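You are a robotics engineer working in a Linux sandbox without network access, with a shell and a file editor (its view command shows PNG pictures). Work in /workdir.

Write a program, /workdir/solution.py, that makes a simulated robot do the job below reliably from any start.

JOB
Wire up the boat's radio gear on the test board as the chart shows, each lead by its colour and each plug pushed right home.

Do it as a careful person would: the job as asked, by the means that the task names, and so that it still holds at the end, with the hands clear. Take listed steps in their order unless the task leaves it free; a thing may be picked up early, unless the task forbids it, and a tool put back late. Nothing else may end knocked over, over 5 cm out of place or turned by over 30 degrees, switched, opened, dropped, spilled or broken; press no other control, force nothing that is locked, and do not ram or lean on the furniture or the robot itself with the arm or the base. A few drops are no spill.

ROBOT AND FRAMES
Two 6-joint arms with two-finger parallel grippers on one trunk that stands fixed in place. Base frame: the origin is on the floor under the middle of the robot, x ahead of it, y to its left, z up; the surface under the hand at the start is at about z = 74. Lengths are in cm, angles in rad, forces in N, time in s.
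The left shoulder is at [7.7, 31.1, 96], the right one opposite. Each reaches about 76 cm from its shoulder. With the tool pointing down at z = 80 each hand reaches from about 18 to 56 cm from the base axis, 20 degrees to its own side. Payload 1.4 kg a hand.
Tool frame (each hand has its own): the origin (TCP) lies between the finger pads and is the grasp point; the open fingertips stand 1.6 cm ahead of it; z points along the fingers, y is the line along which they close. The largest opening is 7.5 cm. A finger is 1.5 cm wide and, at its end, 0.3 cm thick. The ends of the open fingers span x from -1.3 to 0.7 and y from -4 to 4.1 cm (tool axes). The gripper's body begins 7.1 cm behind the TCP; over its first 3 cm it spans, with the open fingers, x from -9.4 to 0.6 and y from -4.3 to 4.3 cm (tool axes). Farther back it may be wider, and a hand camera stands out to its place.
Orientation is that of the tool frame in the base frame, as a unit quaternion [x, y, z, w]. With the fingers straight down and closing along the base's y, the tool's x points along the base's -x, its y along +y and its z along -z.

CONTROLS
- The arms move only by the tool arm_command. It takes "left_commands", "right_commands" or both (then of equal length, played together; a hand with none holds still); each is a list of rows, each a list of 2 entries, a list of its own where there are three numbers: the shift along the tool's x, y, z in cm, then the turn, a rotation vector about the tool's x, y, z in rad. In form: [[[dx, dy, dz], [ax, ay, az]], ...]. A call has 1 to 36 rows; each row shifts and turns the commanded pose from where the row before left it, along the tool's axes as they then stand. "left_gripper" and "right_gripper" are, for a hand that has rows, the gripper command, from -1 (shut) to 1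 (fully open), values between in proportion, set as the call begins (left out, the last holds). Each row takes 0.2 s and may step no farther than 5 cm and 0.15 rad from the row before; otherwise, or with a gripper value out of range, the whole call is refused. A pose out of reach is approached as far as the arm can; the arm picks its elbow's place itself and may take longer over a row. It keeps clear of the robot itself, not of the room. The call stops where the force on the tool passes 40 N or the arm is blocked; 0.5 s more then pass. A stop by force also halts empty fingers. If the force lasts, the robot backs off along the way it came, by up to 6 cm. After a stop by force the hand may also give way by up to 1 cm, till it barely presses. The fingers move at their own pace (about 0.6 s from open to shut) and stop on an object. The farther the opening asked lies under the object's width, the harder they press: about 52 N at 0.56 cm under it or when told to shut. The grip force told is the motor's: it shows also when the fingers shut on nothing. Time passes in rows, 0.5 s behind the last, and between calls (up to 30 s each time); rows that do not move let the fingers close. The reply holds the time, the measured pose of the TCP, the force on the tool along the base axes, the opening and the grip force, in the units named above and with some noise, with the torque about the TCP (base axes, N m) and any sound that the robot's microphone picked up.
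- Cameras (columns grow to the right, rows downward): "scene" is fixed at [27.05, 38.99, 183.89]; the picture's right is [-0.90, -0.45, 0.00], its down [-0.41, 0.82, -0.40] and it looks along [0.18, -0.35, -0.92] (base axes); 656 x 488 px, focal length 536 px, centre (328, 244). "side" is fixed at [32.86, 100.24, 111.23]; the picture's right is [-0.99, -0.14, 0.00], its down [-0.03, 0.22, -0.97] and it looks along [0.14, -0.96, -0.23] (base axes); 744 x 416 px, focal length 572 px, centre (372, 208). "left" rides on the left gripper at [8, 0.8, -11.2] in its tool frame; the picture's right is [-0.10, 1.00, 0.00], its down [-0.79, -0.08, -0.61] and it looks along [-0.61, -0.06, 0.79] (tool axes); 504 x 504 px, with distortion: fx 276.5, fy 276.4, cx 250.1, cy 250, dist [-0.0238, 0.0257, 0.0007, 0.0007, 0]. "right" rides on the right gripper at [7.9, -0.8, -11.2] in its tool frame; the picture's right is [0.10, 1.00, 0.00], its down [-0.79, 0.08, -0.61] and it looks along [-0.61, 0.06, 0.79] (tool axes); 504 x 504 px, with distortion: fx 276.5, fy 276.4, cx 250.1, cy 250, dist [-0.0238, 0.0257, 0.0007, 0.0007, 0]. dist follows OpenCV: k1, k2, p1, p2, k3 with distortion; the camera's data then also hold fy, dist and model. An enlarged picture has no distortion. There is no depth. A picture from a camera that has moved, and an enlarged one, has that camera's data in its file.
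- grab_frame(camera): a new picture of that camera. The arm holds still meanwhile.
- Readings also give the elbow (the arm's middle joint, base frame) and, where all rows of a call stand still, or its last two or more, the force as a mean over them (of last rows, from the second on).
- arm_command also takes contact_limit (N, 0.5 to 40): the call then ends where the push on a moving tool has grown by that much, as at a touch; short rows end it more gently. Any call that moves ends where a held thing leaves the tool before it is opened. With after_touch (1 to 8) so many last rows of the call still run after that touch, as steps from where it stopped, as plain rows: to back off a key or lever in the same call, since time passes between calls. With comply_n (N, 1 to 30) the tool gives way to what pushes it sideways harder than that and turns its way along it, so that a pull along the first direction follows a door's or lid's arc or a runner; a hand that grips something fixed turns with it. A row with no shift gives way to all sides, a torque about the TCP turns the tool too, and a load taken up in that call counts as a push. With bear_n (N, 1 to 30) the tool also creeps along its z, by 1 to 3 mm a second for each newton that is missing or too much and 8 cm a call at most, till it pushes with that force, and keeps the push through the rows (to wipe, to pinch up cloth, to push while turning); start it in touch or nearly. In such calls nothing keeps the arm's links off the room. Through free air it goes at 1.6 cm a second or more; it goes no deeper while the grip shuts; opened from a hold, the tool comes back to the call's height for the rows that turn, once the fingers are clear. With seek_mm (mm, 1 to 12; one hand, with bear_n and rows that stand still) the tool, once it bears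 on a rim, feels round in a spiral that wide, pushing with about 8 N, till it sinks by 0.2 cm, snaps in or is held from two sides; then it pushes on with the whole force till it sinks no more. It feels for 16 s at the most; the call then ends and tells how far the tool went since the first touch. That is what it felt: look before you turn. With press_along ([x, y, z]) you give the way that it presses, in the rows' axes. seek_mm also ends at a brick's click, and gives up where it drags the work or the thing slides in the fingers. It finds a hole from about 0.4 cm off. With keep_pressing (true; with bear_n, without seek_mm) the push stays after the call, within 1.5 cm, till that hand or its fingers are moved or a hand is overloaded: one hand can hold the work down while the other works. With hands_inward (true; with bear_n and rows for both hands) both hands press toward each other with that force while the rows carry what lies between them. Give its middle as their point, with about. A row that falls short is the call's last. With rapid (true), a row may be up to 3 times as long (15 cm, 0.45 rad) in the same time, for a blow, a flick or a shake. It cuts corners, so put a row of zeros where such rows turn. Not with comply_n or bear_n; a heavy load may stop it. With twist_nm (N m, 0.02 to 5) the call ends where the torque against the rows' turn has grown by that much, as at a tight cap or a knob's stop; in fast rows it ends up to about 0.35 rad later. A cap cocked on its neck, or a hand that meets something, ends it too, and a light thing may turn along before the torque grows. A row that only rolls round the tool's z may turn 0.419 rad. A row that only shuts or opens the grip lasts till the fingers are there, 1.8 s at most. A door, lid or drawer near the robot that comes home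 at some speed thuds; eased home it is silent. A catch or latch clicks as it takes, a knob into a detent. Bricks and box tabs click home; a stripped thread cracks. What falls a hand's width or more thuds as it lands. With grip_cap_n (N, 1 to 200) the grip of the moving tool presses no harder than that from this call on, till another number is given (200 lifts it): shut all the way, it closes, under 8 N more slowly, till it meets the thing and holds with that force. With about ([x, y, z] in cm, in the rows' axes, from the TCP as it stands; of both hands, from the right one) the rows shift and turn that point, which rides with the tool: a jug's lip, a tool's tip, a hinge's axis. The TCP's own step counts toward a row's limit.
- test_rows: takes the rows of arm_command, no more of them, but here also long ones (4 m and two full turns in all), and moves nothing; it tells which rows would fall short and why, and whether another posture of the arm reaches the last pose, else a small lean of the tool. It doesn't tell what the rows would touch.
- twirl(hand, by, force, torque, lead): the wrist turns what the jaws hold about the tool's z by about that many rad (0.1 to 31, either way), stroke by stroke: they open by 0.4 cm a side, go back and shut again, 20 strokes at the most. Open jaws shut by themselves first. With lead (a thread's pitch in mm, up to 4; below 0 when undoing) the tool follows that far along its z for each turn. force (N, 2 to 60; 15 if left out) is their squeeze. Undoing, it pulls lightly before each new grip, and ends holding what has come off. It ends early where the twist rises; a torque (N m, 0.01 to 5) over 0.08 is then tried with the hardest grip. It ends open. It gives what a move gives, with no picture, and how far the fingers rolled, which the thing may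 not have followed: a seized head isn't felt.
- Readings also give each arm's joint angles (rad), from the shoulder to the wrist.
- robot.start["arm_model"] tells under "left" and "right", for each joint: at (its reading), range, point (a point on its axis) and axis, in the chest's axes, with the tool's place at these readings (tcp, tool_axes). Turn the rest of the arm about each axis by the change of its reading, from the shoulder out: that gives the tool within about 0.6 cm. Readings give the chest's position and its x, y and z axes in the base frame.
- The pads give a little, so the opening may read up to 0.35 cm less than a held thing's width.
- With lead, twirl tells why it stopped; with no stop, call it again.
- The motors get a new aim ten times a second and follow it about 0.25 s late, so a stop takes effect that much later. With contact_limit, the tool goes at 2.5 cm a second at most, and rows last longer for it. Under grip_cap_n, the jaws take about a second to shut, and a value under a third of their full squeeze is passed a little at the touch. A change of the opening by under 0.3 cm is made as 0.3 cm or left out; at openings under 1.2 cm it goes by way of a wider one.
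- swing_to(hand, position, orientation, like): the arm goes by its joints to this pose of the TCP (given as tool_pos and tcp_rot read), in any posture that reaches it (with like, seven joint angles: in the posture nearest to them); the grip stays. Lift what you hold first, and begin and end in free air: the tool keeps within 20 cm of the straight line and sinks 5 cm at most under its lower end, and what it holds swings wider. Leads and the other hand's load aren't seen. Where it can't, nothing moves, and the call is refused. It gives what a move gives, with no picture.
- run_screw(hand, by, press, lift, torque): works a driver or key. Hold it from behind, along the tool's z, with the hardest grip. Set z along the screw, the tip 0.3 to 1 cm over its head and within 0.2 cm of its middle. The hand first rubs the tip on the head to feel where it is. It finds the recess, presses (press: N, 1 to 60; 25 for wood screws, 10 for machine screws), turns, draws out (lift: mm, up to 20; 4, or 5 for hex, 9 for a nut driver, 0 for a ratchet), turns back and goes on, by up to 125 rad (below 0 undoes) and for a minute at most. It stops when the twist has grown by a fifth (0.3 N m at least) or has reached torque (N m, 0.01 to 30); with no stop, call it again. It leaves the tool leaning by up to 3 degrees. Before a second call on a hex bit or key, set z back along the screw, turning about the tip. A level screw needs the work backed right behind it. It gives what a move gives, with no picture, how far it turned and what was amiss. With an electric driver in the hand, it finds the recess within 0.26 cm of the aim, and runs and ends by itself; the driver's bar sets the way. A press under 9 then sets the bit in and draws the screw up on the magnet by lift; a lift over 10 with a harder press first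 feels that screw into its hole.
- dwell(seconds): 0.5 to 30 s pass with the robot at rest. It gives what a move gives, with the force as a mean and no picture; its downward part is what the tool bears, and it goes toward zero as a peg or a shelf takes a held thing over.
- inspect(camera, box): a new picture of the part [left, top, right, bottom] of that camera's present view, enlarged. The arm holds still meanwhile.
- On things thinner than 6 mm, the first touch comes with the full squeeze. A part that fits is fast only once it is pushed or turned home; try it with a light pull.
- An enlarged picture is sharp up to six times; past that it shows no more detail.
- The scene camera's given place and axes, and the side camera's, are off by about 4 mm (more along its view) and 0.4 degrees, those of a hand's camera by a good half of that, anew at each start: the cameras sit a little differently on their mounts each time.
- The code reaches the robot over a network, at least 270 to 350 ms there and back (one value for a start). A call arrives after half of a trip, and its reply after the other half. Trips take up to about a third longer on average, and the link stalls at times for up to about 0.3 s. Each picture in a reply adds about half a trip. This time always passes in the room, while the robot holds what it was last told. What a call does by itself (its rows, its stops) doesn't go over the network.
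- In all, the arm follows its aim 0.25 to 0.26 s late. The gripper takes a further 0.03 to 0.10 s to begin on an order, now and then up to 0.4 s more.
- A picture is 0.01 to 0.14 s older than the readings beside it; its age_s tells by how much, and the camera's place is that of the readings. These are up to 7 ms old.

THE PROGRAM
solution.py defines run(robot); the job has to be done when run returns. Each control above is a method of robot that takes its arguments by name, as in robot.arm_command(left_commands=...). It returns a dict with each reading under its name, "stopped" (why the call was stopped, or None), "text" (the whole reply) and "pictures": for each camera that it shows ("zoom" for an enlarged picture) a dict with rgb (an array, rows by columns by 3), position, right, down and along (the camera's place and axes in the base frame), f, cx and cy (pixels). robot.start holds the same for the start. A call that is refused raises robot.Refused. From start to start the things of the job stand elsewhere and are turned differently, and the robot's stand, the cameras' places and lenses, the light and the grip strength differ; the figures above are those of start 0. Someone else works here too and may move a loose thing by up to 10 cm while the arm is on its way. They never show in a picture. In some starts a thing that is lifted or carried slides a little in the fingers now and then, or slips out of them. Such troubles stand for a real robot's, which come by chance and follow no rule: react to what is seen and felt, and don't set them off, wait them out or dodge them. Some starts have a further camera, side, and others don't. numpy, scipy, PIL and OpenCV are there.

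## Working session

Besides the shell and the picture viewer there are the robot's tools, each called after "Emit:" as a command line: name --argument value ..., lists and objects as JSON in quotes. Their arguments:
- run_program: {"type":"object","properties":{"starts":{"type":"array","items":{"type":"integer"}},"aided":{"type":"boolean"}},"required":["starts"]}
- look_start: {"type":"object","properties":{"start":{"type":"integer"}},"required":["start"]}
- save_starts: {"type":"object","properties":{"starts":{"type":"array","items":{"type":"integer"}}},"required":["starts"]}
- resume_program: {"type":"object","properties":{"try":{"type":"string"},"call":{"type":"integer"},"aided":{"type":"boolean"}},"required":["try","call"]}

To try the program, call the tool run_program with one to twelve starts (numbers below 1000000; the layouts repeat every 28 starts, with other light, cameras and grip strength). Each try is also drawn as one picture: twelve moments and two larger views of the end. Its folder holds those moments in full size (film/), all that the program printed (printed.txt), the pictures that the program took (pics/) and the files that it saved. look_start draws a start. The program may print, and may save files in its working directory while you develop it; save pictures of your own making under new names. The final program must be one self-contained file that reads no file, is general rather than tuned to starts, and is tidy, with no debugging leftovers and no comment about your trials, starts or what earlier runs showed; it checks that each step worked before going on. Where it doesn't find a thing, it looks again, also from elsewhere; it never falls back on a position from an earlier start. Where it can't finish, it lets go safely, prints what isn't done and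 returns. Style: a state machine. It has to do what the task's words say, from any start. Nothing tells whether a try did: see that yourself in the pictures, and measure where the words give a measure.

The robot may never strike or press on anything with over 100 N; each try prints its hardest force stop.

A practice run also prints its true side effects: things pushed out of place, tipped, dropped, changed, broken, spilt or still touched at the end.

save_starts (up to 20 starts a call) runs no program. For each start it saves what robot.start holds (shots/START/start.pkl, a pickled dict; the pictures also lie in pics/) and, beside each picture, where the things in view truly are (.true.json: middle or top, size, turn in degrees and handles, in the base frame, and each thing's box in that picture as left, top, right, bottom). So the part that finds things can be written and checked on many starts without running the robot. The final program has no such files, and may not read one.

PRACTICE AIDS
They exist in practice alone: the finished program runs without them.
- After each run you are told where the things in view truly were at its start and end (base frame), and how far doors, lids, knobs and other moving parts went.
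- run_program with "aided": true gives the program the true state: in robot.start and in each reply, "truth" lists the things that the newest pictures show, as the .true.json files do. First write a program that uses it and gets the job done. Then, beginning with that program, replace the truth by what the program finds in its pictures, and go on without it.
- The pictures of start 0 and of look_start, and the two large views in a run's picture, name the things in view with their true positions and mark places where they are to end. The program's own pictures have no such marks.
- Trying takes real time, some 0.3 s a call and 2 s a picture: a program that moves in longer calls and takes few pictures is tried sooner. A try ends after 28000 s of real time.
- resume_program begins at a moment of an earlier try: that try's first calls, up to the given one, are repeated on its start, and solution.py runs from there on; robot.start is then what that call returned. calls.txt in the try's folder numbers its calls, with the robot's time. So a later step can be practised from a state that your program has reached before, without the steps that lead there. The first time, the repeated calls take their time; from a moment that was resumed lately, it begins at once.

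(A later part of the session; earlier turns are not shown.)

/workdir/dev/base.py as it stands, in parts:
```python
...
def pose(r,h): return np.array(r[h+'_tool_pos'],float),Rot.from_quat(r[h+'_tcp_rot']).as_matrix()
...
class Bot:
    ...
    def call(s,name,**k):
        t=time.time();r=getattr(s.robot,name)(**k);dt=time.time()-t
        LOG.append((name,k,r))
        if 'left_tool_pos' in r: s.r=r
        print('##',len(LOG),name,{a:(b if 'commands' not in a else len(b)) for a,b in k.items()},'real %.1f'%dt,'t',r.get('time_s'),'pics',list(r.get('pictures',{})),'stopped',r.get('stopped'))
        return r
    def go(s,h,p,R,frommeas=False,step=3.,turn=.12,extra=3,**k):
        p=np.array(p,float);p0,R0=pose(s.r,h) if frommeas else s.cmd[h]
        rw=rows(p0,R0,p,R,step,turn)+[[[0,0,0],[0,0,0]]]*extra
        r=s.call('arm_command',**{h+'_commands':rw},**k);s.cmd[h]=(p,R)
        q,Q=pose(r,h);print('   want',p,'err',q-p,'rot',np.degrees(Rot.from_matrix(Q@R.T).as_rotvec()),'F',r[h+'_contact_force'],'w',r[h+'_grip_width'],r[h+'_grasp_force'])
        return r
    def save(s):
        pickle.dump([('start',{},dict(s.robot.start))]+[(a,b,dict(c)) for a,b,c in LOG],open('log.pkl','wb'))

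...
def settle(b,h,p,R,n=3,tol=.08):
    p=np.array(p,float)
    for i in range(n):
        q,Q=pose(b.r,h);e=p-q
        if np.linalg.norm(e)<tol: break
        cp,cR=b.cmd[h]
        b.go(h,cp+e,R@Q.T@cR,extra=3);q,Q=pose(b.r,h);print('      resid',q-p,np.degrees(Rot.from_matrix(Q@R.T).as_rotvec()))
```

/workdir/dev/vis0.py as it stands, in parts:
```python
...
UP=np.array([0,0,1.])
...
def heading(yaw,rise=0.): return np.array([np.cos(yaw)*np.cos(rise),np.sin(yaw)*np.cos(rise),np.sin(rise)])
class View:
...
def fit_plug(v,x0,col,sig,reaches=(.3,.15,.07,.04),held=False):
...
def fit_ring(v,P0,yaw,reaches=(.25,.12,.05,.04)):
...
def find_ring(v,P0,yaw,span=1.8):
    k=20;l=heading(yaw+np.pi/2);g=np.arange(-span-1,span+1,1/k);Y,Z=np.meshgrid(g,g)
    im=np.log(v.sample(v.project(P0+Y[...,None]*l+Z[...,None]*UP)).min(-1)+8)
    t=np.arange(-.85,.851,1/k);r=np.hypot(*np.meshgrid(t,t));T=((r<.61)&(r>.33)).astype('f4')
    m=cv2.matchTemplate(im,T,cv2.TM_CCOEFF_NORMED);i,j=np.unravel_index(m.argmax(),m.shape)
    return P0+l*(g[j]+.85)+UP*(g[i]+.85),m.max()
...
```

```bash
cd /workdir; ls; ls dev runs; cat dev/base.py; cat solution.py
```

```text
dev
pics
runs
shots
solution.py
start0
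v
dev:
base.py
ik.py
kin.py
tile.py
vis0.py

runs:
003_start0
004_start0
005_start0
006_start23
007_start23
008_start23
import numpy as np, pickle, cv2, time
from scipy.spatial.transform import Rotation as Rot
np.set_printoptions(precision=3,suppress=True,linewidth=200)
LOG=[]
def ori(yaw,pitch):
    """tool pointing down, leaning forward by pitch, heading yaw"""
    R0=np.diag([-1.,1,-1])
    return Rot.from_euler('z',yaw).as_matrix()@Rot.from_euler('y',-pitch).as_matrix()@R0
def pose(r,h): return np.array(r[h+'_tool_pos'],float),Rot.from_quat(r[h+'_tcp_rot']).as_matrix()
def rows(p,R,p1,R1,step=3.,turn=.12,n=None):
    rv=Rot.from_matrix(R.T@R1).as_rotvec()
    n=n or int(max(1,np.ceil(np.linalg.norm(p1-p)/step),np.ceil(np.linalg.norm(rv)/turn)))
    out=[];dR=Rot.from_rotvec(rv/n).as_matrix()
    for i in range(n):
        out.append([(R.T@(p1-p)/n).tolist(),(rv/n).tolist()]);R=R@dR
    return out
class Bot:
    def __init__(s,robot):
        s.robot=robot;s.r=robot.start;s.cmd={h:pose(s.r,h) for h in('left','right')}
    def call(s,name,**k):
        t=time.time();r=getattr(s.robot,name)(**k);dt=time.time()-t
        LOG.append((name,k,r))
        if 'left_tool_pos' in r: s.r=r
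        print('##',len(LOG),name,{a:(b if 'commands' not in a else len(b)) for a,b in k.items()},'real %.1f'%dt,'t',r.get('time_s'),'pics',list(r.get('pictures',{})),'stopped',r.get('stopped'))
        return r
    def go(s,h,p,R,frommeas=False,step=3.,turn=.12,extra=3,**k):
        p=np.array(p,float);p0,R0=pose(s.r,h) if frommeas else s.cmd[h]
        rw=rows(p0,R0,p,R,step,turn)+[[[0,0,0],[0,0,0]]]*extra
        r=s.call('arm_command',**{h+'_commands':rw},**k);s.cmd[h]=(p,R)
        q,Q=pose(r,h);print('   want',p,'err',q-p,'rot',np.degrees(Rot.from_matrix(Q@R.T).as_rotvec()),'F',r[h+'_contact_force'],'w',r[h+'_grip_width'],r[h+'_grasp_force'])
        return r
    def save(s):
        pickle.dump([('start',{},dict(s.robot.start))]+[(a,b,dict(c)) for a,b,c in LOG],open('log.pkl','wb'))

def proj(c,P):
    d=np.array(P,float)-c['position'];z=d@c['along']
    return np.stack([c['cx']+c['f']*(d@c['right'])/z,c['cy']+c['f']*(d@c['down'])/z],-1)
def camof(b,h):
    c=dict(b.robot.start['pictures'][h]);p0,R0=pose(b.robot.start,h);p,R=pose(b.r,h);M=R@R0.T
    c['position']=p+M@(c['position']-p0)
    for k in('right','down','along'):c[k]=M@c[k]
    return c
def zoomat(b,cam,P,half):
    c=camof(b,cam) if cam in('left','right') else b.robot.start['pictures'][cam]
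    H,W=c['rgb'].shape[:2];u,v=proj(c,P);u=np.clip(u,half,W-half);v=np.clip(v,half,H-half)
    return b.call('inspect',camera=cam,box=[int(u-half),int(v-half),int(u+half),int(v+half)])
def settle(b,h,p,R,n=3,tol=.08):
    p=np.array(p,float)
    for i in range(n):
        q,Q=pose(b.r,h);e=p-q
        if np.linalg.norm(e)<tol: break
        cp,cR=b.cmd[h]
        b.go(h,cp+e,R@Q.T@cR,extra=3);q,Q=pose(b.r,h);print('      resid',q-p,np.degrees(Rot.from_matrix(Q@R.T).as_rotvec()))
import numpy as np, pickle, cv2, time
from scipy.spatial.transform import Rotation as Rot
np.set_printoptions(precision=3,suppress=True,linewidth=200)
LOG=[]
def ori(yaw,pitch):
    """tool pointing down, leaning forward by pitch, heading yaw"""
    R0=np.diag([-1.,1,-1])
    return Rot.from_euler('z',yaw).as_matrix()@Rot.from_euler('y',-pitch).as_matrix()@R0
def pose(r,h): return np.array(r[h+'_tool_pos'],float),Rot.from_quat(r[h+'_tcp_rot']).as_matrix()
def rows(p,R,p1,R1,step=3.,turn=.12,n=None):
    rv=Rot.from_matrix(R.T@R1).as_rotvec()
    n=n or int(max(1,np.ceil(np.linalg.norm(p1-p)/step),np.ceil(np.linalg.norm(rv)/turn)))
    out=[];dR=Rot.from_rotvec(rv/n).as_matrix()
    for i in range(n):
        out.append([(R.T@(p1-p)/n).tolist(),(rv/n).tolist()]);R=R@dR
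    return out
class Bot:
    def __init__(s,robot):
        s.robot=robot;s.r=robot.start;s.cmd={h:pose(s.r,h) for h in('left','right')}
    def call(s,name,**k):
        t=time.time();r=getattr(s.robot,name)(**k);dt=time.time()-t
        LOG.append((name,k,r))
        if 'left_tool_pos' in r: s.r=r
        print('##',len(LOG),name,{a:(b if 'commands' not in a else len(b)) for a,b in k.items()},'real %.1f'%dt,'t',r.get('time_s'),'pics',list(r.get('pictures',{})),'stopped',r.get('stopped'))
        return r
    def go(s,h,p,R,frommeas=False,step=3.,turn=.12,extra=3,**k):
        p=np.array(p,float);p0,R0=pose(s.r,h) if frommeas else s.cmd[h]
        rw=rows(p0,R0,p,R,step,turn)+[[[0,0,0],[0,0,0]]]*extra
        r=s.call('arm_command',**{h+'_commands':rw},**k);s.cmd[h]=(p,R)
        q,Q=pose(r,h);print('   want',p,'err',q-p,'rot',np.degrees(Rot.from_matrix(Q@R.T).as_rotvec()),'F',r[h+'_contact_force'],'w',r[h+'_grip_width'],r[h+'_grasp_force'])
        return r
    def save(s):
        pickle.dump([('start',{},dict(s.robot.start))]+[(a,b,dict(c)) for a,b,c in LOG],open('log.pkl','wb'))

def proj(c,P):
    d=np.array(P,float)-c['position'];z=d@c['along']
    return np.stack([c['cx']+c['f']*(d@c['right'])/z,c['cy']+c['f']*(d@c['down'])/z],-1)
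def camof(b,h):
    c=dict(b.robot.start['pictures'][h]);p0,R0=pose(b.robot.start,h);p,R=pose(b.r,h);M=R@R0.T
    c['position']=p+M@(c['position']-p0)
    for k in('right','down','along'):c[k]=M@c[k]
    return c
def zoomat(b,cam,P,half):
    c=camof(b,cam) if cam in('left','right') else b.robot.start['pictures'][cam]
    H,W=c['rgb'].shape[:2];u,v=proj(c,P);u=np.clip(u,half,W-half);v=np.clip(v,half,H-half)
    return b.call('inspect',camera=cam,box=[int(u-half),int(v-half),int(u+half),int(v+half)])
def settle(b,h,p,R,n=3,tol=.08):
    p=np.array(p,float)
    for i in range(n):
        q,Q=pose(b.r,h);e=p-q
        if np.linalg.norm(e)<tol: break
        cp,cR=b.cmd[h]
        b.go(h,cp+e,R@Q.T@cR,extra=3);q,Q=pose(b.r,h);print('      resid',q-p,np.degrees(Rot.from_matrix(Q@R.T).as_rotvec()))
from scipy.ndimage import map_coordinates
from scipy.optimize import least_squares
UP=np.array([0,0,1.])
def unit(v): return v/np.linalg.norm(v,axis=-1,keepdims=True)
def heading(yaw,rise=0.): return np.array([np.cos(yaw)*np.cos(rise),np.sin(yaw)*np.cos(rise),np.sin(rise)])
class View:
    def __init__(s,p):
        s.rgb=p['rgb'];s.img=cv2.GaussianBlur(p['rgb'].astype(np.float32),(0,0),.7)
        s.pos=np.array(p['position'],float);s.R=np.stack([p['right'],p['down'],p['along']],1);s.f=p['f'];s.c=np.array([p['cx'],p['cy']])-.5
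    def project(s,P):
        d=(P-s.pos)@s.R;return s.c+s.f*d[...,:2]/d[...,2:]
    def ray(s,uv):
        uv=np.asarray(uv,float);return np.concatenate([(uv-s.c)/s.f,np.ones(uv.shape[:-1]+(1,))],-1)@s.R.T
    def sample(s,uv):
        return cv2.remap(s.img,uv[...,0].astype('f4'),uv[...,1].astype('f4'),cv2.INTER_LINEAR,borderMode=cv2.BORDER_REPLICATE)
def tint(rgb,col):
    r,g,b=np.moveaxis(np.log(rgb+6),-1,0)
    return {'yellow':np.minimum(g-b-.25,(.85-(r-g))*3),'red':np.minimum(r-g,r-b)-.2,'green':np.minimum(g-r+.15,g-b),'blue':np.minimum(b-r+.25,(b-g+.15)*1.5)}[col]
def find_edges(v,uv,n,reach,value,floor):
    t=np.arange(-reach-4,reach+4.1,.5);rgb=v.sample(uv[:,None]+t[None,:,None]*n[:,None]);a=value(rgb)
    k=4;step=a[:,:-2*k]-a[:,2*k:];step=step[:,4:-4];tt=t[k+4:-k-4]
    i=np.argmax(step*(1-.3*(tt/reach)**2),1);r=np.arange(len(uv));ok=step[r,i]>floor
    g=np.linalg.norm(np.gradient(rgb,axis=1),axis=2);j=i[:,None]+k+4+np.arange(-6,7);g=g[r[:,None],j]
    w=np.clip(g-.5*g.max(1,keepdims=True),0,None)+1e-9;off=(w*t[j]).sum(1)/w.sum(1)
    q=uv+off[:,None]*n;ok&=(q>3).all(1)&(q<np.array(v.img.shape[1::-1])-4).all(1)
    return q,ok
def plug_axes(x):
    d=heading(x[3],x[4]);a=unit(np.cross(UP,d));return np.stack([d,a,np.cross(d,a)])
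def plug_outline(v,x):
    A=plug_axes(x);c=A@(v.pos-x[:3]);rho=np.hypot(c[1],c[2]);p0=np.arctan2(c[2],c[1]);P=[];Q=[]
    def pt(s,r,ph): s,r,ph=np.broadcast_arrays(s,r,ph);return np.stack([s,r*np.cos(p0+ph),r*np.sin(p0+ph)],-1)
    for s0,r0,s1,r1,n in((-.1,.6,-2.55,.6,14),(-2.85,.397,-3.5,.295,4)):
        k=(r1-r0)/(s1-s0);ph=np.arccos(np.clip((r0+k*(c[0]-s0))/rho,-1,1));s=np.linspace(s0,s1,n);r=r0+k*(s-s0)
        for sg in(1,-1): P.append(pt(s,r,sg*ph));Q.append(pt(s,r+.02,sg*ph))
    ph=np.arccos(min(1,.6/rho))
    for s,r,out in((0,.6,1),(-2.65,.585,-1)):
        a=np.linspace(ph,2*np.pi-ph,22)[1:-1] if (c[0]-s)*out>0 else np.linspace(-ph,ph,22)[1:-1]
        P.append(pt(s,r,a));Q.append(pt(s+.02*out,r,a))
    out=[]
    for p,q in zip(P,Q):
        uv=v.project(x[:3]+p@A);t=unit(np.gradient(uv,axis=0));n=np.stack([t[:,1],-t[:,0]],1)
        n*=np.sign(((v.project(x[:3]+q@A)-uv)*n).sum(1))[:,None];out.append((p,uv,n))
    return [np.vstack(o) for o in zip(*out)]
def fit_plug(v,x0,col,sig,reaches=(.3,.15,.07,.04),held=False):
    x=np.array(x0,float);scale=v.f/np.linalg.norm(x[:3]-v.pos);los=unit(x[:3]-v.pos)
    for reach in reaches:
        P,uv,n=plug_outline(v,x);q,ok=find_edges(v,uv,n,max(3,round(reach*scale)),lambda c:np.clip(tint(c,col),.1,1.),.18)
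        if held: ok&=(abs(P[:,1])<.45)|(P[:,0]<-2.5)
        def res(y):
            e=((v.project(y[:3]+P[ok]@plug_axes(y))-q[ok])*n[ok]).sum(1);s=max(1.2,reach*scale/3)
            return np.r_[np.sign(e)*np.sqrt(np.log1p((e/s)**2))*s/1.5,(y-x0)/sig,held*((y-x0)[:3]@los)/.03]
        x=least_squares(res,x).x
    e=((v.project(x[:3]+P@plug_axes(x))-q)*n).sum(1)
    return x,ok&(abs(e)<max(1.2,.025*scale)),q,ok
def fit_ring(v,P0,yaw,reaches=(.25,.12,.05,.04)):
    x=np.array(P0,float);scale=v.f/np.linalg.norm(x-v.pos);t=np.linspace(0,2*np.pi,72,endpoint=False)
    C=.611*(np.outer(np.cos(t),heading(yaw+np.pi/2))+np.outer(np.sin(t),UP))
    for reach in reaches:
        uv=v.project(x+C);n=unit(uv-v.project(x));q,ok=find_edges(v,uv,n,max(3,round(reach*scale)),lambda c:np.log(c.min(-1)+8),.2)
        def res(y):
            e=((v.project(y+C[ok])-q[ok])*n[ok]).sum(1);s=max(.7,reach*scale/4)
            return np.r_[np.sign(e)*np.sqrt(np.log1p((e/s)**2))*s,(y-P0)/1.]
        x=least_squares(res,x).x
    e=((v.project(x+C)-q)*n).sum(1)
    return x,ok&(abs(e)<1),q,ok
def find_ring(v,P0,yaw,span=1.8):
    k=20;l=heading(yaw+np.pi/2);g=np.arange(-span-1,span+1,1/k);Y,Z=np.meshgrid(g,g)
    im=np.log(v.sample(v.project(P0+Y[...,None]*l+Z[...,None]*UP)).min(-1)+8)
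    t=np.arange(-.85,.851,1/k);r=np.hypot(*np.meshgrid(t,t));T=((r<.61)&(r>.33)).astype('f4')
    m=cv2.matchTemplate(im,T,cv2.TM_CCOEFF_NORMED);i,j=np.unravel_index(m.argmax(),m.shape)
    return P0+l*(g[j]+.85)+UP*(g[i]+.85),m.max()
def draw(o,q,good,ok):
    for p,g,k in zip(q,good,ok):
        if k: cv2.circle(o,tuple(int(a) for a in p*16),24,(0,255,0) if g else (255,0,255),-1,cv2.LINE_AA,4)
def run(robot):
    b=Bot(robot);D=np.radians;h='right';a=D(4);n=heading(a)
    hold=np.array([-1.33,0,2.28]);dh=np.array([-np.cos(D(35)),0,np.sin(D(35))])
    S=np.array([49.05,-37.75,77.46])
    def look():
        nonlocal S
        v=View(b.call('inspect',camera=h,box=[208,186,292,270])['pictures']['zoom']);p,R=pose(b.r,h);d=R@dh
        x,good,q,ok=fit_plug(v,np.r_[p+R@hold,np.arctan2(d[1],d[0]),np.arcsin(d[2])],'yellow',np.array([.5,.5,.5,.2,.1]),held=True)
        P,sc=find_ring(v,S,a,.8);s,g2,q2,ok2=fit_ring(v,P,a)
        if g2.sum()>44: S=s
        d=heading(x[3],x[4]);tip=x[:3]+d*1.0
        print('   plug in tool',R.T@(x[:3]-p),np.degrees(x[3:]),good.sum(),'ring',s,round(sc,2),g2.sum(),'tip-ring',tip-S)
        return R.T@(tip-p),R.T@d
    def rd(): r=b.r;print('     ',pose(r,h)[0],np.degrees(Rot.from_matrix(pose(r,h)[1]@R.T).as_rotvec()),r[h+'_contact_force'],r[h+'_ft_torque'],r[h+'_grip_width'],r['text'].split('chest axes')[1].split('\n')[1:],[l for l in r['text'].split('\n') if 'sound' in l or 'hear' in l])
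    tip,d=look();p,R=pose(b.r,h)
    R=Rot.align_vectors([n],[R@d])[0].as_matrix()@R
    for gap in(1.2,.5):
        t=S-n*gap-R@tip
        q,Q=pose(b.r,h);b.go(h,b.cmd[h][0]+t-q,R@Q.T@b.cmd[h][1],step=1);settle(b,h,t,R,2);tip,d=look()
    zoomat2=lambda:(b.call('inspect',camera='scene',box=[430,250,520,320]))
    t=S-R@tip
    for i in range(16):
        q,Q=pose(b.r,h);e=t-q;e-=n*(e@n)
        b.go(h,b.cmd[h][0]+n*(.4 if i<6 else .8)+e,R@Q.T@b.cmd[h][1],step=.4,extra=2);rd();print('      depth',(pose(b.r,h)[0]-t))
        if i%3==2:look();zoomat2()
        if 'click' in b.r['text']: break
    look();zoomat2()
    b.save()
```

```bash
cd /workdir; cat dev/vis0.py; cat dev/ik.py; cat dev/kin.py; cat dev/tile.py
```

```text
from scipy.ndimage import map_coordinates
from scipy.optimize import least_squares
UP=np.array([0,0,1.])
def unit(v): return v/np.linalg.norm(v,axis=-1,keepdims=True)
def heading(yaw,rise=0.): return np.array([np.cos(yaw)*np.cos(rise),np.sin(yaw)*np.cos(rise),np.sin(rise)])
class View:
    def __init__(s,p):
        s.rgb=p['rgb'];s.img=cv2.GaussianBlur(p['rgb'].astype(np.float32),(0,0),.7)
        s.pos=np.array(p['position'],float);s.R=np.stack([p['right'],p['down'],p['along']],1);s.f=p['f'];s.c=np.array([p['cx'],p['cy']])-.5
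    def project(s,P):
        d=(P-s.pos)@s.R;return s.c+s.f*d[...,:2]/d[...,2:]
    def ray(s,uv):
        uv=np.asarray(uv,float);return np.concatenate([(uv-s.c)/s.f,np.ones(uv.shape[:-1]+(1,))],-1)@s.R.T
    def sample(s,uv):
        return cv2.remap(s.img,uv[...,0].astype('f4'),uv[...,1].astype('f4'),cv2.INTER_LINEAR,borderMode=cv2.BORDER_REPLICATE)
def tint(rgb,col):
    r,g,b=np.moveaxis(np.log(rgb+6),-1,0)
    return {'yellow':np.minimum(g-b-.25,(.85-(r-g))*3),'red':np.minimum(r-g,r-b)-.2,'green':np.minimum(g-r+.15,g-b),'blue':np.minimum(b-r+.25,(b-g+.15)*1.5)}[col]
def find_edges(v,uv,n,reach,value,floor):
    t=np.arange(-reach-4,reach+4.1,.5);rgb=v.sample(uv[:,None]+t[None,:,None]*n[:,None]);a=value(rgb)
    k=4;step=a[:,:-2*k]-a[:,2*k:];step=step[:,4:-4];tt=t[k+4:-k-4]
    i=np.argmax(step*(1-.3*(tt/reach)**2),1);r=np.arange(len(uv));ok=step[r,i]>floor
    g=np.linalg.norm(np.gradient(rgb,axis=1),axis=2);j=i[:,None]+k+4+np.arange(-6,7);g=g[r[:,None],j]
    w=np.clip(g-.5*g.max(1,keepdims=True),0,None)+1e-9;off=(w*t[j]).sum(1)/w.sum(1)
    q=uv+off[:,None]*n;ok&=(q>3).all(1)&(q<np.array(v.img.shape[1::-1])-4).all(1)
    return q,ok
def plug_axes(x):
    d=heading(x[3],x[4]);a=unit(np.cross(UP,d));return np.stack([d,a,np.cross(d,a)])
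def plug_outline(v,x):
    A=plug_axes(x);c=A@(v.pos-x[:3]);rho=np.hypot(c[1],c[2]);p0=np.arctan2(c[2],c[1]);P=[];Q=[]
    def pt(s,r,ph): s,r,ph=np.broadcast_arrays(s,r,ph);return np.stack([s,r*np.cos(p0+ph),r*np.sin(p0+ph)],-1)
    for s0,r0,s1,r1,n in((-.1,.6,-2.55,.6,14),(-2.85,.397,-3.5,.295,4)):
        k=(r1-r0)/(s1-s0);ph=np.arccos(np.clip((r0+k*(c[0]-s0))/rho,-1,1));s=np.linspace(s0,s1,n);r=r0+k*(s-s0)
        for sg in(1,-1): P.append(pt(s,r,sg*ph));Q.append(pt(s,r+.02,sg*ph))
    ph=np.arccos(min(1,.6/rho))
    for s,r,out in((0,.6,1),(-2.65,.585,-1)):
        a=np.linspace(ph,2*np.pi-ph,22)[1:-1] if (c[0]-s)*out>0 else np.linspace(-ph,ph,22)[1:-1]
        P.append(pt(s,r,a));Q.append(pt(s+.02*out,r,a))
    out=[]
    for p,q in zip(P,Q):
        uv=v.project(x[:3]+p@A);t=unit(np.gradient(uv,axis=0));n=np.stack([t[:,1],-t[:,0]],1)
        n*=np.sign(((v.project(x[:3]+q@A)-uv)*n).sum(1))[:,None];out.append((p,uv,n))
    return [np.vstack(o) for o in zip(*out)]
def fit_plug(v,x0,col,sig,reaches=(.3,.15,.07,.04),held=False):
    x=np.array(x0,float);scale=v.f/np.linalg.norm(x[:3]-v.pos);los=unit(x[:3]-v.pos)
    for reach in reaches:
        P,uv,n=plug_outline(v,x);q,ok=find_edges(v,uv,n,max(3,round(reach*scale)),lambda c:np.clip(tint(c,col),.1,1.),.18)
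        if held: ok&=(abs(P[:,1])<.45)|(P[:,0]<-2.5)
        def res(y):
            e=((v.project(y[:3]+P[ok]@plug_axes(y))-q[ok])*n[ok]).sum(1);s=max(1.2,reach*scale/3)
            return np.r_[np.sign(e)*np.sqrt(np.log1p((e/s)**2))*s/1.5,(y-x0)/sig,held*((y-x0)[:3]@los)/.03]
        x=least_squares(res,x).x
    e=((v.project(x[:3]+P@plug_axes(x))-q)*n).sum(1)
    return x,ok&(abs(e)<max(1.2,.025*scale)),q,ok
def fit_ring(v,P0,yaw,reaches=(.25,.12,.05,.04)):
    x=np.array(P0,float);scale=v.f/np.linalg.norm(x-v.pos);t=np.linspace(0,2*np.pi,72,endpoint=False)
    C=.611*(np.outer(np.cos(t),heading(yaw+np.pi/2))+np.outer(np.sin(t),UP))
    for reach in reaches:
        uv=v.project(x+C);n=unit(uv-v.project(x));q,ok=find_edges(v,uv,n,max(3,round(reach*scale)),lambda c:np.log(c.min(-1)+8),.2)
        def res(y):
            e=((v.project(y+C[ok])-q[ok])*n[ok]).sum(1);s=max(.7,reach*scale/4)
            return np.r_[np.sign(e)*np.sqrt(np.log1p((e/s)**2))*s,(y-P0)/1.]
        x=least_squares(res,x).x
    e=((v.project(x+C)-q)*n).sum(1)
    return x,ok&(abs(e)<1),q,ok
def find_ring(v,P0,yaw,span=1.8):
    k=20;l=heading(yaw+np.pi/2);g=np.arange(-span-1,span+1,1/k);Y,Z=np.meshgrid(g,g)
    im=np.log(v.sample(v.project(P0+Y[...,None]*l+Z[...,None]*UP)).min(-1)+8)
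    t=np.arange(-.85,.851,1/k);r=np.hypot(*np.meshgrid(t,t));T=((r<.61)&(r>.33)).astype('f4')
    m=cv2.matchTemplate(im,T,cv2.TM_CCOEFF_NORMED);i,j=np.unravel_index(m.argmax(),m.shape)
    return P0+l*(g[j]+.85)+UP*(g[i]+.85),m.max()
def draw(o,q,good,ok):
    for p,g,k in zip(q,good,ok):
        if k: cv2.circle(o,tuple(int(a) for a in p*16),24,(0,255,0) if g else (255,0,255),-1,cv2.LINE_AA,4)
import numpy as np
from scipy.spatial.transform import Rotation as Rot
LO=np.array([-2.583,-1.536,0.035,-1.536,0.035,-2.059]);HI=np.array([3.019,2.059,3.054,1.536,3.107,2.059])
def ori(yaw,pitch):
    return Rot.from_euler('z',yaw).as_matrix()@Rot.from_euler('y',-pitch).as_matrix()@np.diag([-1.,1,-1])
def ik(h,p,R):
    s=1 if h=='left' else -1
    W=p-4.4*R[:,0]-16.63*R[:,2]-[6,30*s,96]
    b=np.arctan2(W[1],W[0]);er=np.array([np.cos(b),np.sin(b),0]);el=np.array([-er[1],er[0],0])
    z=R[:,2];lat=z@el;u=(z-lat*el)/np.sqrt(1-lat**2)
    J=W-7.4*u;r=J@er-2;hh=J[2];d=np.hypot(r,hh);L1,L2=26.4,25.224
    c=(d*d-L1*L1-L2*L2)/(2*L1*L2)
    if abs(c)>1: return None
    e=np.arccos(c);q2=np.arctan2(r,hh)-np.arctan2(L2*np.sin(e),L1+L2*c);q3=e+np.arctan2(6,24.5)
    q4=np.arctan2(u@er,u[2])%(2*np.pi)-q2-q3
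    x0=np.cross(el,u)
    q6=np.arctan2(np.cross(x0,R[:,0])@z,x0@R[:,0])
    return np.array([-s*b,q2,q3,q4,np.arccos(-s*lat),-s*q6]),d
import numpy as np, pickle
from scipy.spatial.transform import Rotation as Rot
class Arm:
    def __init__(s,m,chest):
        keep=[0,1,3,4,5,6]
        s.at=np.array(m['at'])[keep]; s.rng=np.array(m['range'])[keep]
        s.pt=np.array(m['point'])[keep]+chest; s.ax=np.array(m['axis'])[keep]
        s.ax/=np.linalg.norm(s.ax,axis=1)[:,None]
        s.tcp=np.array(m['tcp'])+chest; s.R=np.array(m['tool_axes']).T
    def fk(s,q):
        R=np.eye(3);t=np.zeros(3);P=[];A=[]
        for i in range(6):
            P.append(R@s.pt[i]+t);A.append(R@s.ax[i])
            r=Rot.from_rotvec(s.ax[i]*(q[i]-s.at[i])).as_matrix()
            t=R@(s.pt[i]-r@s.pt[i])+t;R=R@r
        return R@s.tcp+t,R@s.R,np.array(P),np.array(A)
import sys,pickle,numpy as np,cv2
from PIL import Image
def tile(ims,out,cols=3,size=504,labels=None):
    L=[]
    for i,im in enumerate(ims):
        im=np.ascontiguousarray(im)
        k=size/max(im.shape[:2]); im=cv2.resize(im,None,fx=k,fy=k,interpolation=cv2.INTER_AREA if k<1 else cv2.INTER_CUBIC)
        c=np.zeros((size,size,3),np.uint8);c[:im.shape[0],:im.shape[1]]=im[:size,:size]
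        if labels: cv2.putText(c,str(labels[i]),(4,18),0,.6,(255,255,0),2)
        L.append(c)
    while len(L)%cols: L.append(L[0]*0)
    Image.fromarray(np.vstack([np.hstack(L[i:i+cols]) for i in range(0,len(L),cols)])).save(out)
if __name__=='__main__':
    log=pickle.load(open(sys.argv[1]+'/log.pkl','rb'))
    sel=[int(x) for x in sys.argv[2:]]
    ims=[];lab=[]
    for i,(n,k,r) in enumerate(log):
        if i==0 or (sel and i not in sel): continue
        for c,p in r.get('pictures',{}).items(): ims.append(p['rgb']);lab.append(f'{i} {k.get("camera")}')
    tile(ims,'v/t.png',4 if len(ims)>6 else 3,labels=lab)
```

```bash
cd /workdir; cat > dev/ins1.py <<'EOF'
def run(robot):
    b=Bot(robot);D=np.radians;h='right';a=D(4);n=heading(a)
    hold=np.array([-1.33,0,2.28]);dh=np.array([-np.cos(D(35)),0,np.sin(D(35))])
    S=np.array([49.05,-37.75,77.46])
    def look():
        nonlocal S
        v=View(b.call('inspect',camera=h,box=[208,186,292,270])['pictures']['zoom']);p,R=pose(b.r,h);d=R@dh
        x,good,q,ok=fit_plug(v,np.r_[p+R@hold,np.arctan2(d[1],d[0]),np.arcsin(d[2])],'yellow',np.array([.5,.5,.5,.2,.1]),held=True)
        P,sc=find_ring(v,S,a,.8);s,g2,q2,ok2=fit_ring(v,P,a)
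        if g2.sum()>44: S=s
        d=heading(x[3],x[4]);tip=x[:3]+d*1.0
        print('   plug in tool',R.T@(x[:3]-p),np.degrees(x[3:]),good.sum(),'ring',s,round(sc,2),g2.sum(),'tip-ring',tip-S)
        return R.T@(tip-p),R.T@d
    def rd(): r=b.r;print('     ',pose(r,h)[0],np.degrees(Rot.from_matrix(pose(r,h)[1]@R.T).as_rotvec()),r[h+'_contact_force'],r[h+'_ft_torque'],r[h+'_grip_width']);print(r['text'].split('time_s')[0],r['text'].split('chest axes')[1].split('\n')[1:])
    tip,d=look();p,R=pose(b.r,h)
    R=Rot.align_vectors([n],[R@d])[0].as_matrix()@R
    for gap in(1.2,.5):
        t=S-n*gap-R@tip+UP*.15
        q,Q=pose(b.r,h);b.go(h,b.cmd[h][0]+t-q,R@Q.T@b.cmd[h][1],step=1);settle(b,h,t,R,2);tip,d=look()
    zoomat2=lambda:(b.call('inspect',camera='scene',box=[430,250,520,320]))
    zoomat2()
    Z=[[0,0,0],[0,0,0]]
    for f in (4,10,20,30):
        r=b.call('arm_command',right_commands=[Z]*10,bear_n=f,press_along=list(map(float,d)),keep_pressing=True);rd();print(r['text'] if f==4 else '')
        look();zoomat2()
    b.save()
EOF
cat dev/base.py dev/vis0.py dev/ins1.py > solution.py
```

```text
(no output)
```

Emit:
resume_program --try "006_start23" --call 25

```text
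start 23: the program ran to its end; ended at 72 s after 22 calls; force stops 0; side effects: rg yellow b is still touched; picture: runs/009_start23/film.png
truly, at the start (base frame, cm): green lead middle [54.6, 15.6, 74.2]; green plug middle [36.3, 16.3, 74.6], turned 88.0 degrees; green plug middle [72.9, 14.9, 74.6], turned -92.0 degrees; blue lead middle [42.2, -17.3, 74.2]; blue plug middle [43.0, 1.0, 74.6], turned -2.0 degrees; blue plug middle [41.4, -35.6, 74.6], turned 178.0 degrees; yellow lead middle [36.4, -20.2, 74.2]; yellow plug middle [38.0, 0.4, 74.6], turned -4.0 degrees; yellow plug middle [34.9, -40.7, 74.6], turned 176.0 degrees; red lead middle [52.9, -44.6, 74.2]; red plug middle [34.9, -46.5, 74.6], turned 96.0 degrees; red plug middle [70.9, -42.9, 74.6], turned -84.0 degrees; radio test board middle [52.9, -14.7, 80.2], turned -86.0 degrees; scrap tray middle [38.5, 26.0, 75.4], turned -90.0 degrees
truly, at the end (base frame, cm): green lead middle [54.6, 15.6, 74.2]; green plug middle [36.3, 16.3, 74.6], turned 88.0 degrees; green plug middle [72.9, 14.9, 74.6], turned -92.0 degrees; blue lead middle [42.1, -17.3, 74.2]; blue plug middle [43.0, 1.0, 74.6], turned -2.0 degrees; blue plug middle [41.4, -35.6, 74.6], turned 180.0 degrees; yellow lead middle [40.3, -24.4, 74.5]; yellow plug middle [37.3, -4.7, 74.6], turned 1.0 degrees; yellow plug middle [52.0, -37.6, 76.9], turned -90.0 degrees; red lead middle [52.9, -44.6, 74.2]; red plug middle [34.9, -46.5, 74.6], turned 96.0 degrees; radio test board middle [56.1, -14.3, 80.2], turned -79.0 degrees; motor clamp middle [36.8, 42.0, 74.5], turned -95.0 degrees; new motor middle [39.4, 54.2, 75.1], turned -86.0 degrees; thumb nut middle [42.3, 42.0, 74.8], turned 0.0 degrees;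 scrap tray middle [38.5, 26.0, 75.4], turned -90.0 degrees
, 0.0, 2.08, 0.063, 1.422, -0.255]
right_elbow: [20.1, -33.28, 119.2]
right joints allow a turn about the tool's z of: [2.269, -1.745]
chest position: [-0.01, 0.0, 95.99]
chest axes: [[1.0, 0.0, 0.0002], [0.0, 1.0, -0.0001], [-0.0002, 0.0001, 1.0]]
## 12 inspect {'camera': 'right', 'box': [208, 186, 292, 270]} real 0.9 t None pics ['zoom'] stopped None
   plug in tool [-1.393  0.013  2.23 ] [3.77  0.157] 28 ring [ 46.724 -37.817  78.406] 0.28 22 tip-ring [0.094 0.013 0.043]
## 13 inspect {'camera': 'scene', 'box': [430, 250, 520, 320]} real 0.8 t None pics ['zoom'] stopped None
## 14 arm_command {'right_commands': 10, 'bear_n': 10, 'press_along': [-0.851822988127226, -0.010264073659586065, 0.5237291720822074], 'keep_pressing': True} real 2.7 t 61.5 pics [] stopped None
      [ 46.05 -37.74  78.85] [ 1.087  4.455 -0.747] [-10.8, -0.6, 9.6] [0.04, -0.24, 0.04] 1.08
 []

## 15 inspect {'camera': 'right', 'box': [208, 186, 292, 270]} real 0.8 t None pics ['zoom'] stopped None
   plug in tool [-1.353  0.024  2.257] [ 3.119 -2.761] 28 ring [ 46.737 -37.794  78.522] 0.27 21 tip-ring [ 0.183  0.039 -0.037]
## 16 inspect {'camera': 'scene', 'box': [430, 250, 520, 320]} real 1.0 t None pics ['zoom'] stopped None
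## 17 arm_command {'right_commands': 10, 'bear_n': 20, 'press_along': [-0.851822988127226, -0.010264073659586065, 0.5237291720822074], 'keep_pressing': True} real 4.0 t 65.6 pics [] stopped None
      [ 46.65 -37.56  77.55] [ 1.22  12.419 -1.354] [-16.8, 0.8, 10.1] [-0.14, -0.72, 0.05] 1.12
 []

## 18 inspect {'camera': 'right', 'box': [208, 186, 292, 270]} real 1.1 t None pics ['zoom'] stopped None
   plug in tool [-1.067  0.257  2.442] [  8.16  -10.911] 11 ring [ 49.834 -37.34   77.163] 0.27 17 tip-ring [ 0.325  0.519 -2.036]
## 19 inspect {'camera': 'scene', 'box': [430, 250, 520, 320]} real 1.4 t None pics ['zoom'] stopped None
## 20 arm_command {'right_commands': 10, 'bear_n': 30, 'press_along': [-0.851822988127226, -0.010264073659586065, 0.5237291720822074], 'keep_pressing': True} real 4.9 t 69.7 pics [] stopped None
      [ 46.62 -37.54  78.2 ] [ 1.037 24.649 -1.745] [-24.7, -1.2, 18.7] [0.15, -1.13, 0.22] 1.12
 []

## 21 inspect {'camera': 'right', 'box': [208, 186, 292, 270]} real 1.0 t None pics ['zoom'] stopped None
   plug in tool [-1.554  0.1    2.108] [ 4.235 -8.488] 15 ring [ 49.905 -37.391  77.348] 0.41 16 tip-ring [ 0.306  0.307 -1.296]
## 22 inspect {'camera': 'scene', 'box': [430, 250, 520, 320]} real 2.2 t None pics ['zoom'] stopped None
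```

```bash
cd /workdir; cat runs/009_start23/printed.txt | cut -c1-260 | head -70; python dev/tile.py runs/009_start23
```

```text
## 1 inspect {'camera': 'right', 'box': [208, 186, 292, 270]} real 0.9 t None pics ['zoom'] stopped None
   plug in tool [-1.331  0.036  2.272] [4.274 3.566] 28 ring [ 49.027 -37.736  77.474] 0.88 57 tip-ring [-3.117 -0.275 -0.097]
## 2 arm_command {'right_commands': 6} real 2.2 t 44.6 pics [] stopped None
   want [ 44.519 -38.078  78.866] err [-0.329  0.048 -0.266] rot [ 0.861 -1.139  1.174] F [-2.0, -0.3, 0.7] w 1.07 49.9
## 3 arm_command {'right_commands': 4} real 1.5 t 46.2 pics [] stopped None
   want [ 44.848 -38.126  79.133] err [-0.418  0.156 -0.343] rot [ 1.007 -0.994  1.794] F [-3.1, -0.2, -0.5] w 1.07 49.2
      resid [-0.089  0.108 -0.076] [0.138 0.142 0.623]
## 4 arm_command {'right_commands': 4} real 1.5 t 47.9 pics [] stopped None
   want [ 44.937 -38.234  79.209] err [-0.317  0.134 -0.359] rot [ 0.989 -0.977  1.666] F [-2.5, -0.2, 0.6] w 1.07 50.4
      resid [ 0.101 -0.022 -0.016] [-0.002  0.024 -0.133]
## 5 inspect {'camera': 'right', 'box': [208, 186, 292, 270]} real 0.8 t None pics ['zoom'] stopped None
   plug in tool [-1.323  0.022  2.277] [ 3.644 -0.237] 29 ring [ 49.091 -37.552  77.447] 0.65 50 tip-ring [-1.161 -0.316  0.146]
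## 6 arm_command {'right_commands': 4} real 1.6 t 50.2 pics [] stopped None
   want [ 45.6   -37.96   79.212] err [-0.3    0.16  -0.272] rot [ 0.957 -0.951  1.644] F [-2.5, 1.0, -0.1] w 1.07 49.9
## 7 arm_command {'right_commands': 4} real 1.0 t 51.9 pics [] stopped None
   want [ 45.583 -37.987  79.124] err [-0.273  0.187 -0.184] rot [ 0.923 -0.928  1.622] F [-1.9, 0.3, 0.9] w 1.07 50.2
      resid [0.027 0.027 0.088] [-0.033  0.023 -0.023]
## 8 arm_command {'right_commands': 4} real 1.2 t 53.5 pics [] stopped None
   want [ 45.555 -38.014  79.036] err [-0.235  0.224 -0.106] rot [ 0.89  -0.905  1.599] F [-1.2, -0.6, 0.4] w 1.07 49.5
      resid [0.037 0.037 0.078] [-0.033  0.023 -0.023]
## 9 inspect {'camera': 'right', 'box': [208, 186, 292, 270]} real 0.8 t None pics ['zoom'] stopped None
   plug in tool [-1.317  0.012  2.282] [ 3.348 -0.129] 26 ring [ 53.159 -37.032  75.93 ] 0.33 19 tip-ring [-0.464 -0.017  0.221]
## 10 inspect {'camera': 'scene', 'box': [430, 250, 520, 320]} real 0.9 t None pics ['zoom'] stopped None
## 11 arm_command {'right_commands': 10, 'bear_n': 4, 'press_along': [-0.851822988127226, -0.010264073659586065, 0.5237291720822074], 'keep_pressing': True} real 2.7 t 57.5 pics [] stopped None
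      [ 45.87 -37.78  78.72] [ 0.39   1.456 -0.011] [-6.8, 0.3, 4.6] [0.03, -0.19, 0.05] 1.08
 []
time_s: 57.5
left_tool_pos: [25.93, 45.17, 99.94]
left_tcp_rot: [-0.004, 1.0, 0.012, 0.004]
left_contact_force: [0.0, 0.2, -0.4]
left_mean force: [0.19, -0.09, -0.05]
left_ft_torque: [-0.01, -0.01, 0.02]
left_grip_width: 7.5
left_grasp_force: 0.2
left_joint angles: [-0.55, 0.04, 0.0, 1.707, 1.377, 1.588, -0.541]
left_elbow: [8.59, 31.6, 122.4]
right_tool_pos: [45.87, -37.78, 78.72]
right_tcp_rot: [-0.033, 0.965, 0.01, 0.259]
right_contact_force: [-6.8, 0.3, 4.6]
right_mean force: [-4.78, 0.32, 3.21]
right_still pressing with: 4
right_ft_torque: [0.03, -0.19, 0.05]
right_grip_width: 1.08
right_grasp_force: 49.7
right_joint angles: [-0.227, 0.494, 0.0, 2.08, 0.063, 1.422, -0.255]
right_elbow: [20.1, -33.28, 119.2]
right joints allow a turn about the tool's z of: [2.269, -1.745]
chest position: [-0.01, 0.0, 95.99]
chest axes: [[1.0, 0.0, 0.0002], [0.0, 1.0, -0.0001], [-0.0002, 0.0001, 1.0]]
## 12 inspect {'camera': 'right', 'box': [208, 186, 292, 270]} real 0.9 t None pics ['zoom'] stopped None
   plug in tool [-1.393  0.013  2.23 ] [3.77  0.157] 28 ring [ 46.724 -37.817  78.406] 0.28 22 tip-ring [0.094 0.013 0.043]
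## 13 inspect {'camera': 'scene', 'box': [430, 250, 520, 320]} real 0.8 t None pics ['zoom'] stopped None
## 14 arm_command {'right_commands': 10, 'bear_n': 10, 'press_along': [-0.851822988127226, -0.010264073659586065, 0.5237291720822074], 'keep_pressing': True} real 2.7 t 61.5 pics [] stopped None
      [ 46.05 -37.74  78.85] [ 1.087  4.455 -0.747] [-10.8, -0.6, 9.6] [0.04, -0.24, 0.04] 1.08
 []

## 15 inspect {'camera': 'right', 'box': [208, 186, 292, 270]} real 0.8 t None pics ['zoom'] stopped None
   plug in tool [-1.353  0.024  2.257] [ 3.119 -2.761] 28 ring [ 46.737 -37.794  78.522] 0.27 21 tip-ring [ 0.183  0.039 -0.037]
## 16 inspect {'camera': 'scene', 'box': [430, 250, 520, 320]} real 1.0 t None pics ['zoom'] stopped None
## 17 arm_command {'right_commands': 10, 'bear_n': 20, 'press_along': [-0.851822988127226, -0.010264073659586065, 0.5237291720822074], 'keep_pressing': True} real 4.0 t 65.6 pics [] stopped None
      [ 46.65 -37.56  77.55] [ 1.22  12.419 -1.354] [-16.8, 0.8, 10.1] [-0.14, -0.72, 0.05] 1.12
 []

## 18 inspect {'camera': 'right', 'box': [208, 186, 292, 270]} real 1.1 t None pics ['zoom'] stopped None
   plug in tool [-1.067  0.257  2.442] [  8.16  -10.911] 11 ring [ 49.834 -37.34   77.163] 0.27 17 tip-ring [ 0.325  0.519 -2.036]
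## 19 inspect {'camera': 'scene', 'box': [430, 250, 520, 320]} real 1.4 t None pics ['zoom'] stopped None
## 20 arm_command {'right_commands': 10, 'bear_n': 30, 'press_along': [-0.851822988127226, -0.010264073659586065, 0.5237291720822074], 'keep_pressing': True} real 4.9 t 69.7 pics [] stopped None
      [ 46.62 -37.54  78.2 ] [ 1.037 24.649 -1.745] [-24.7, -1.2, 18.7] [0.15, -1.13, 0.22] 1.12
 []
```

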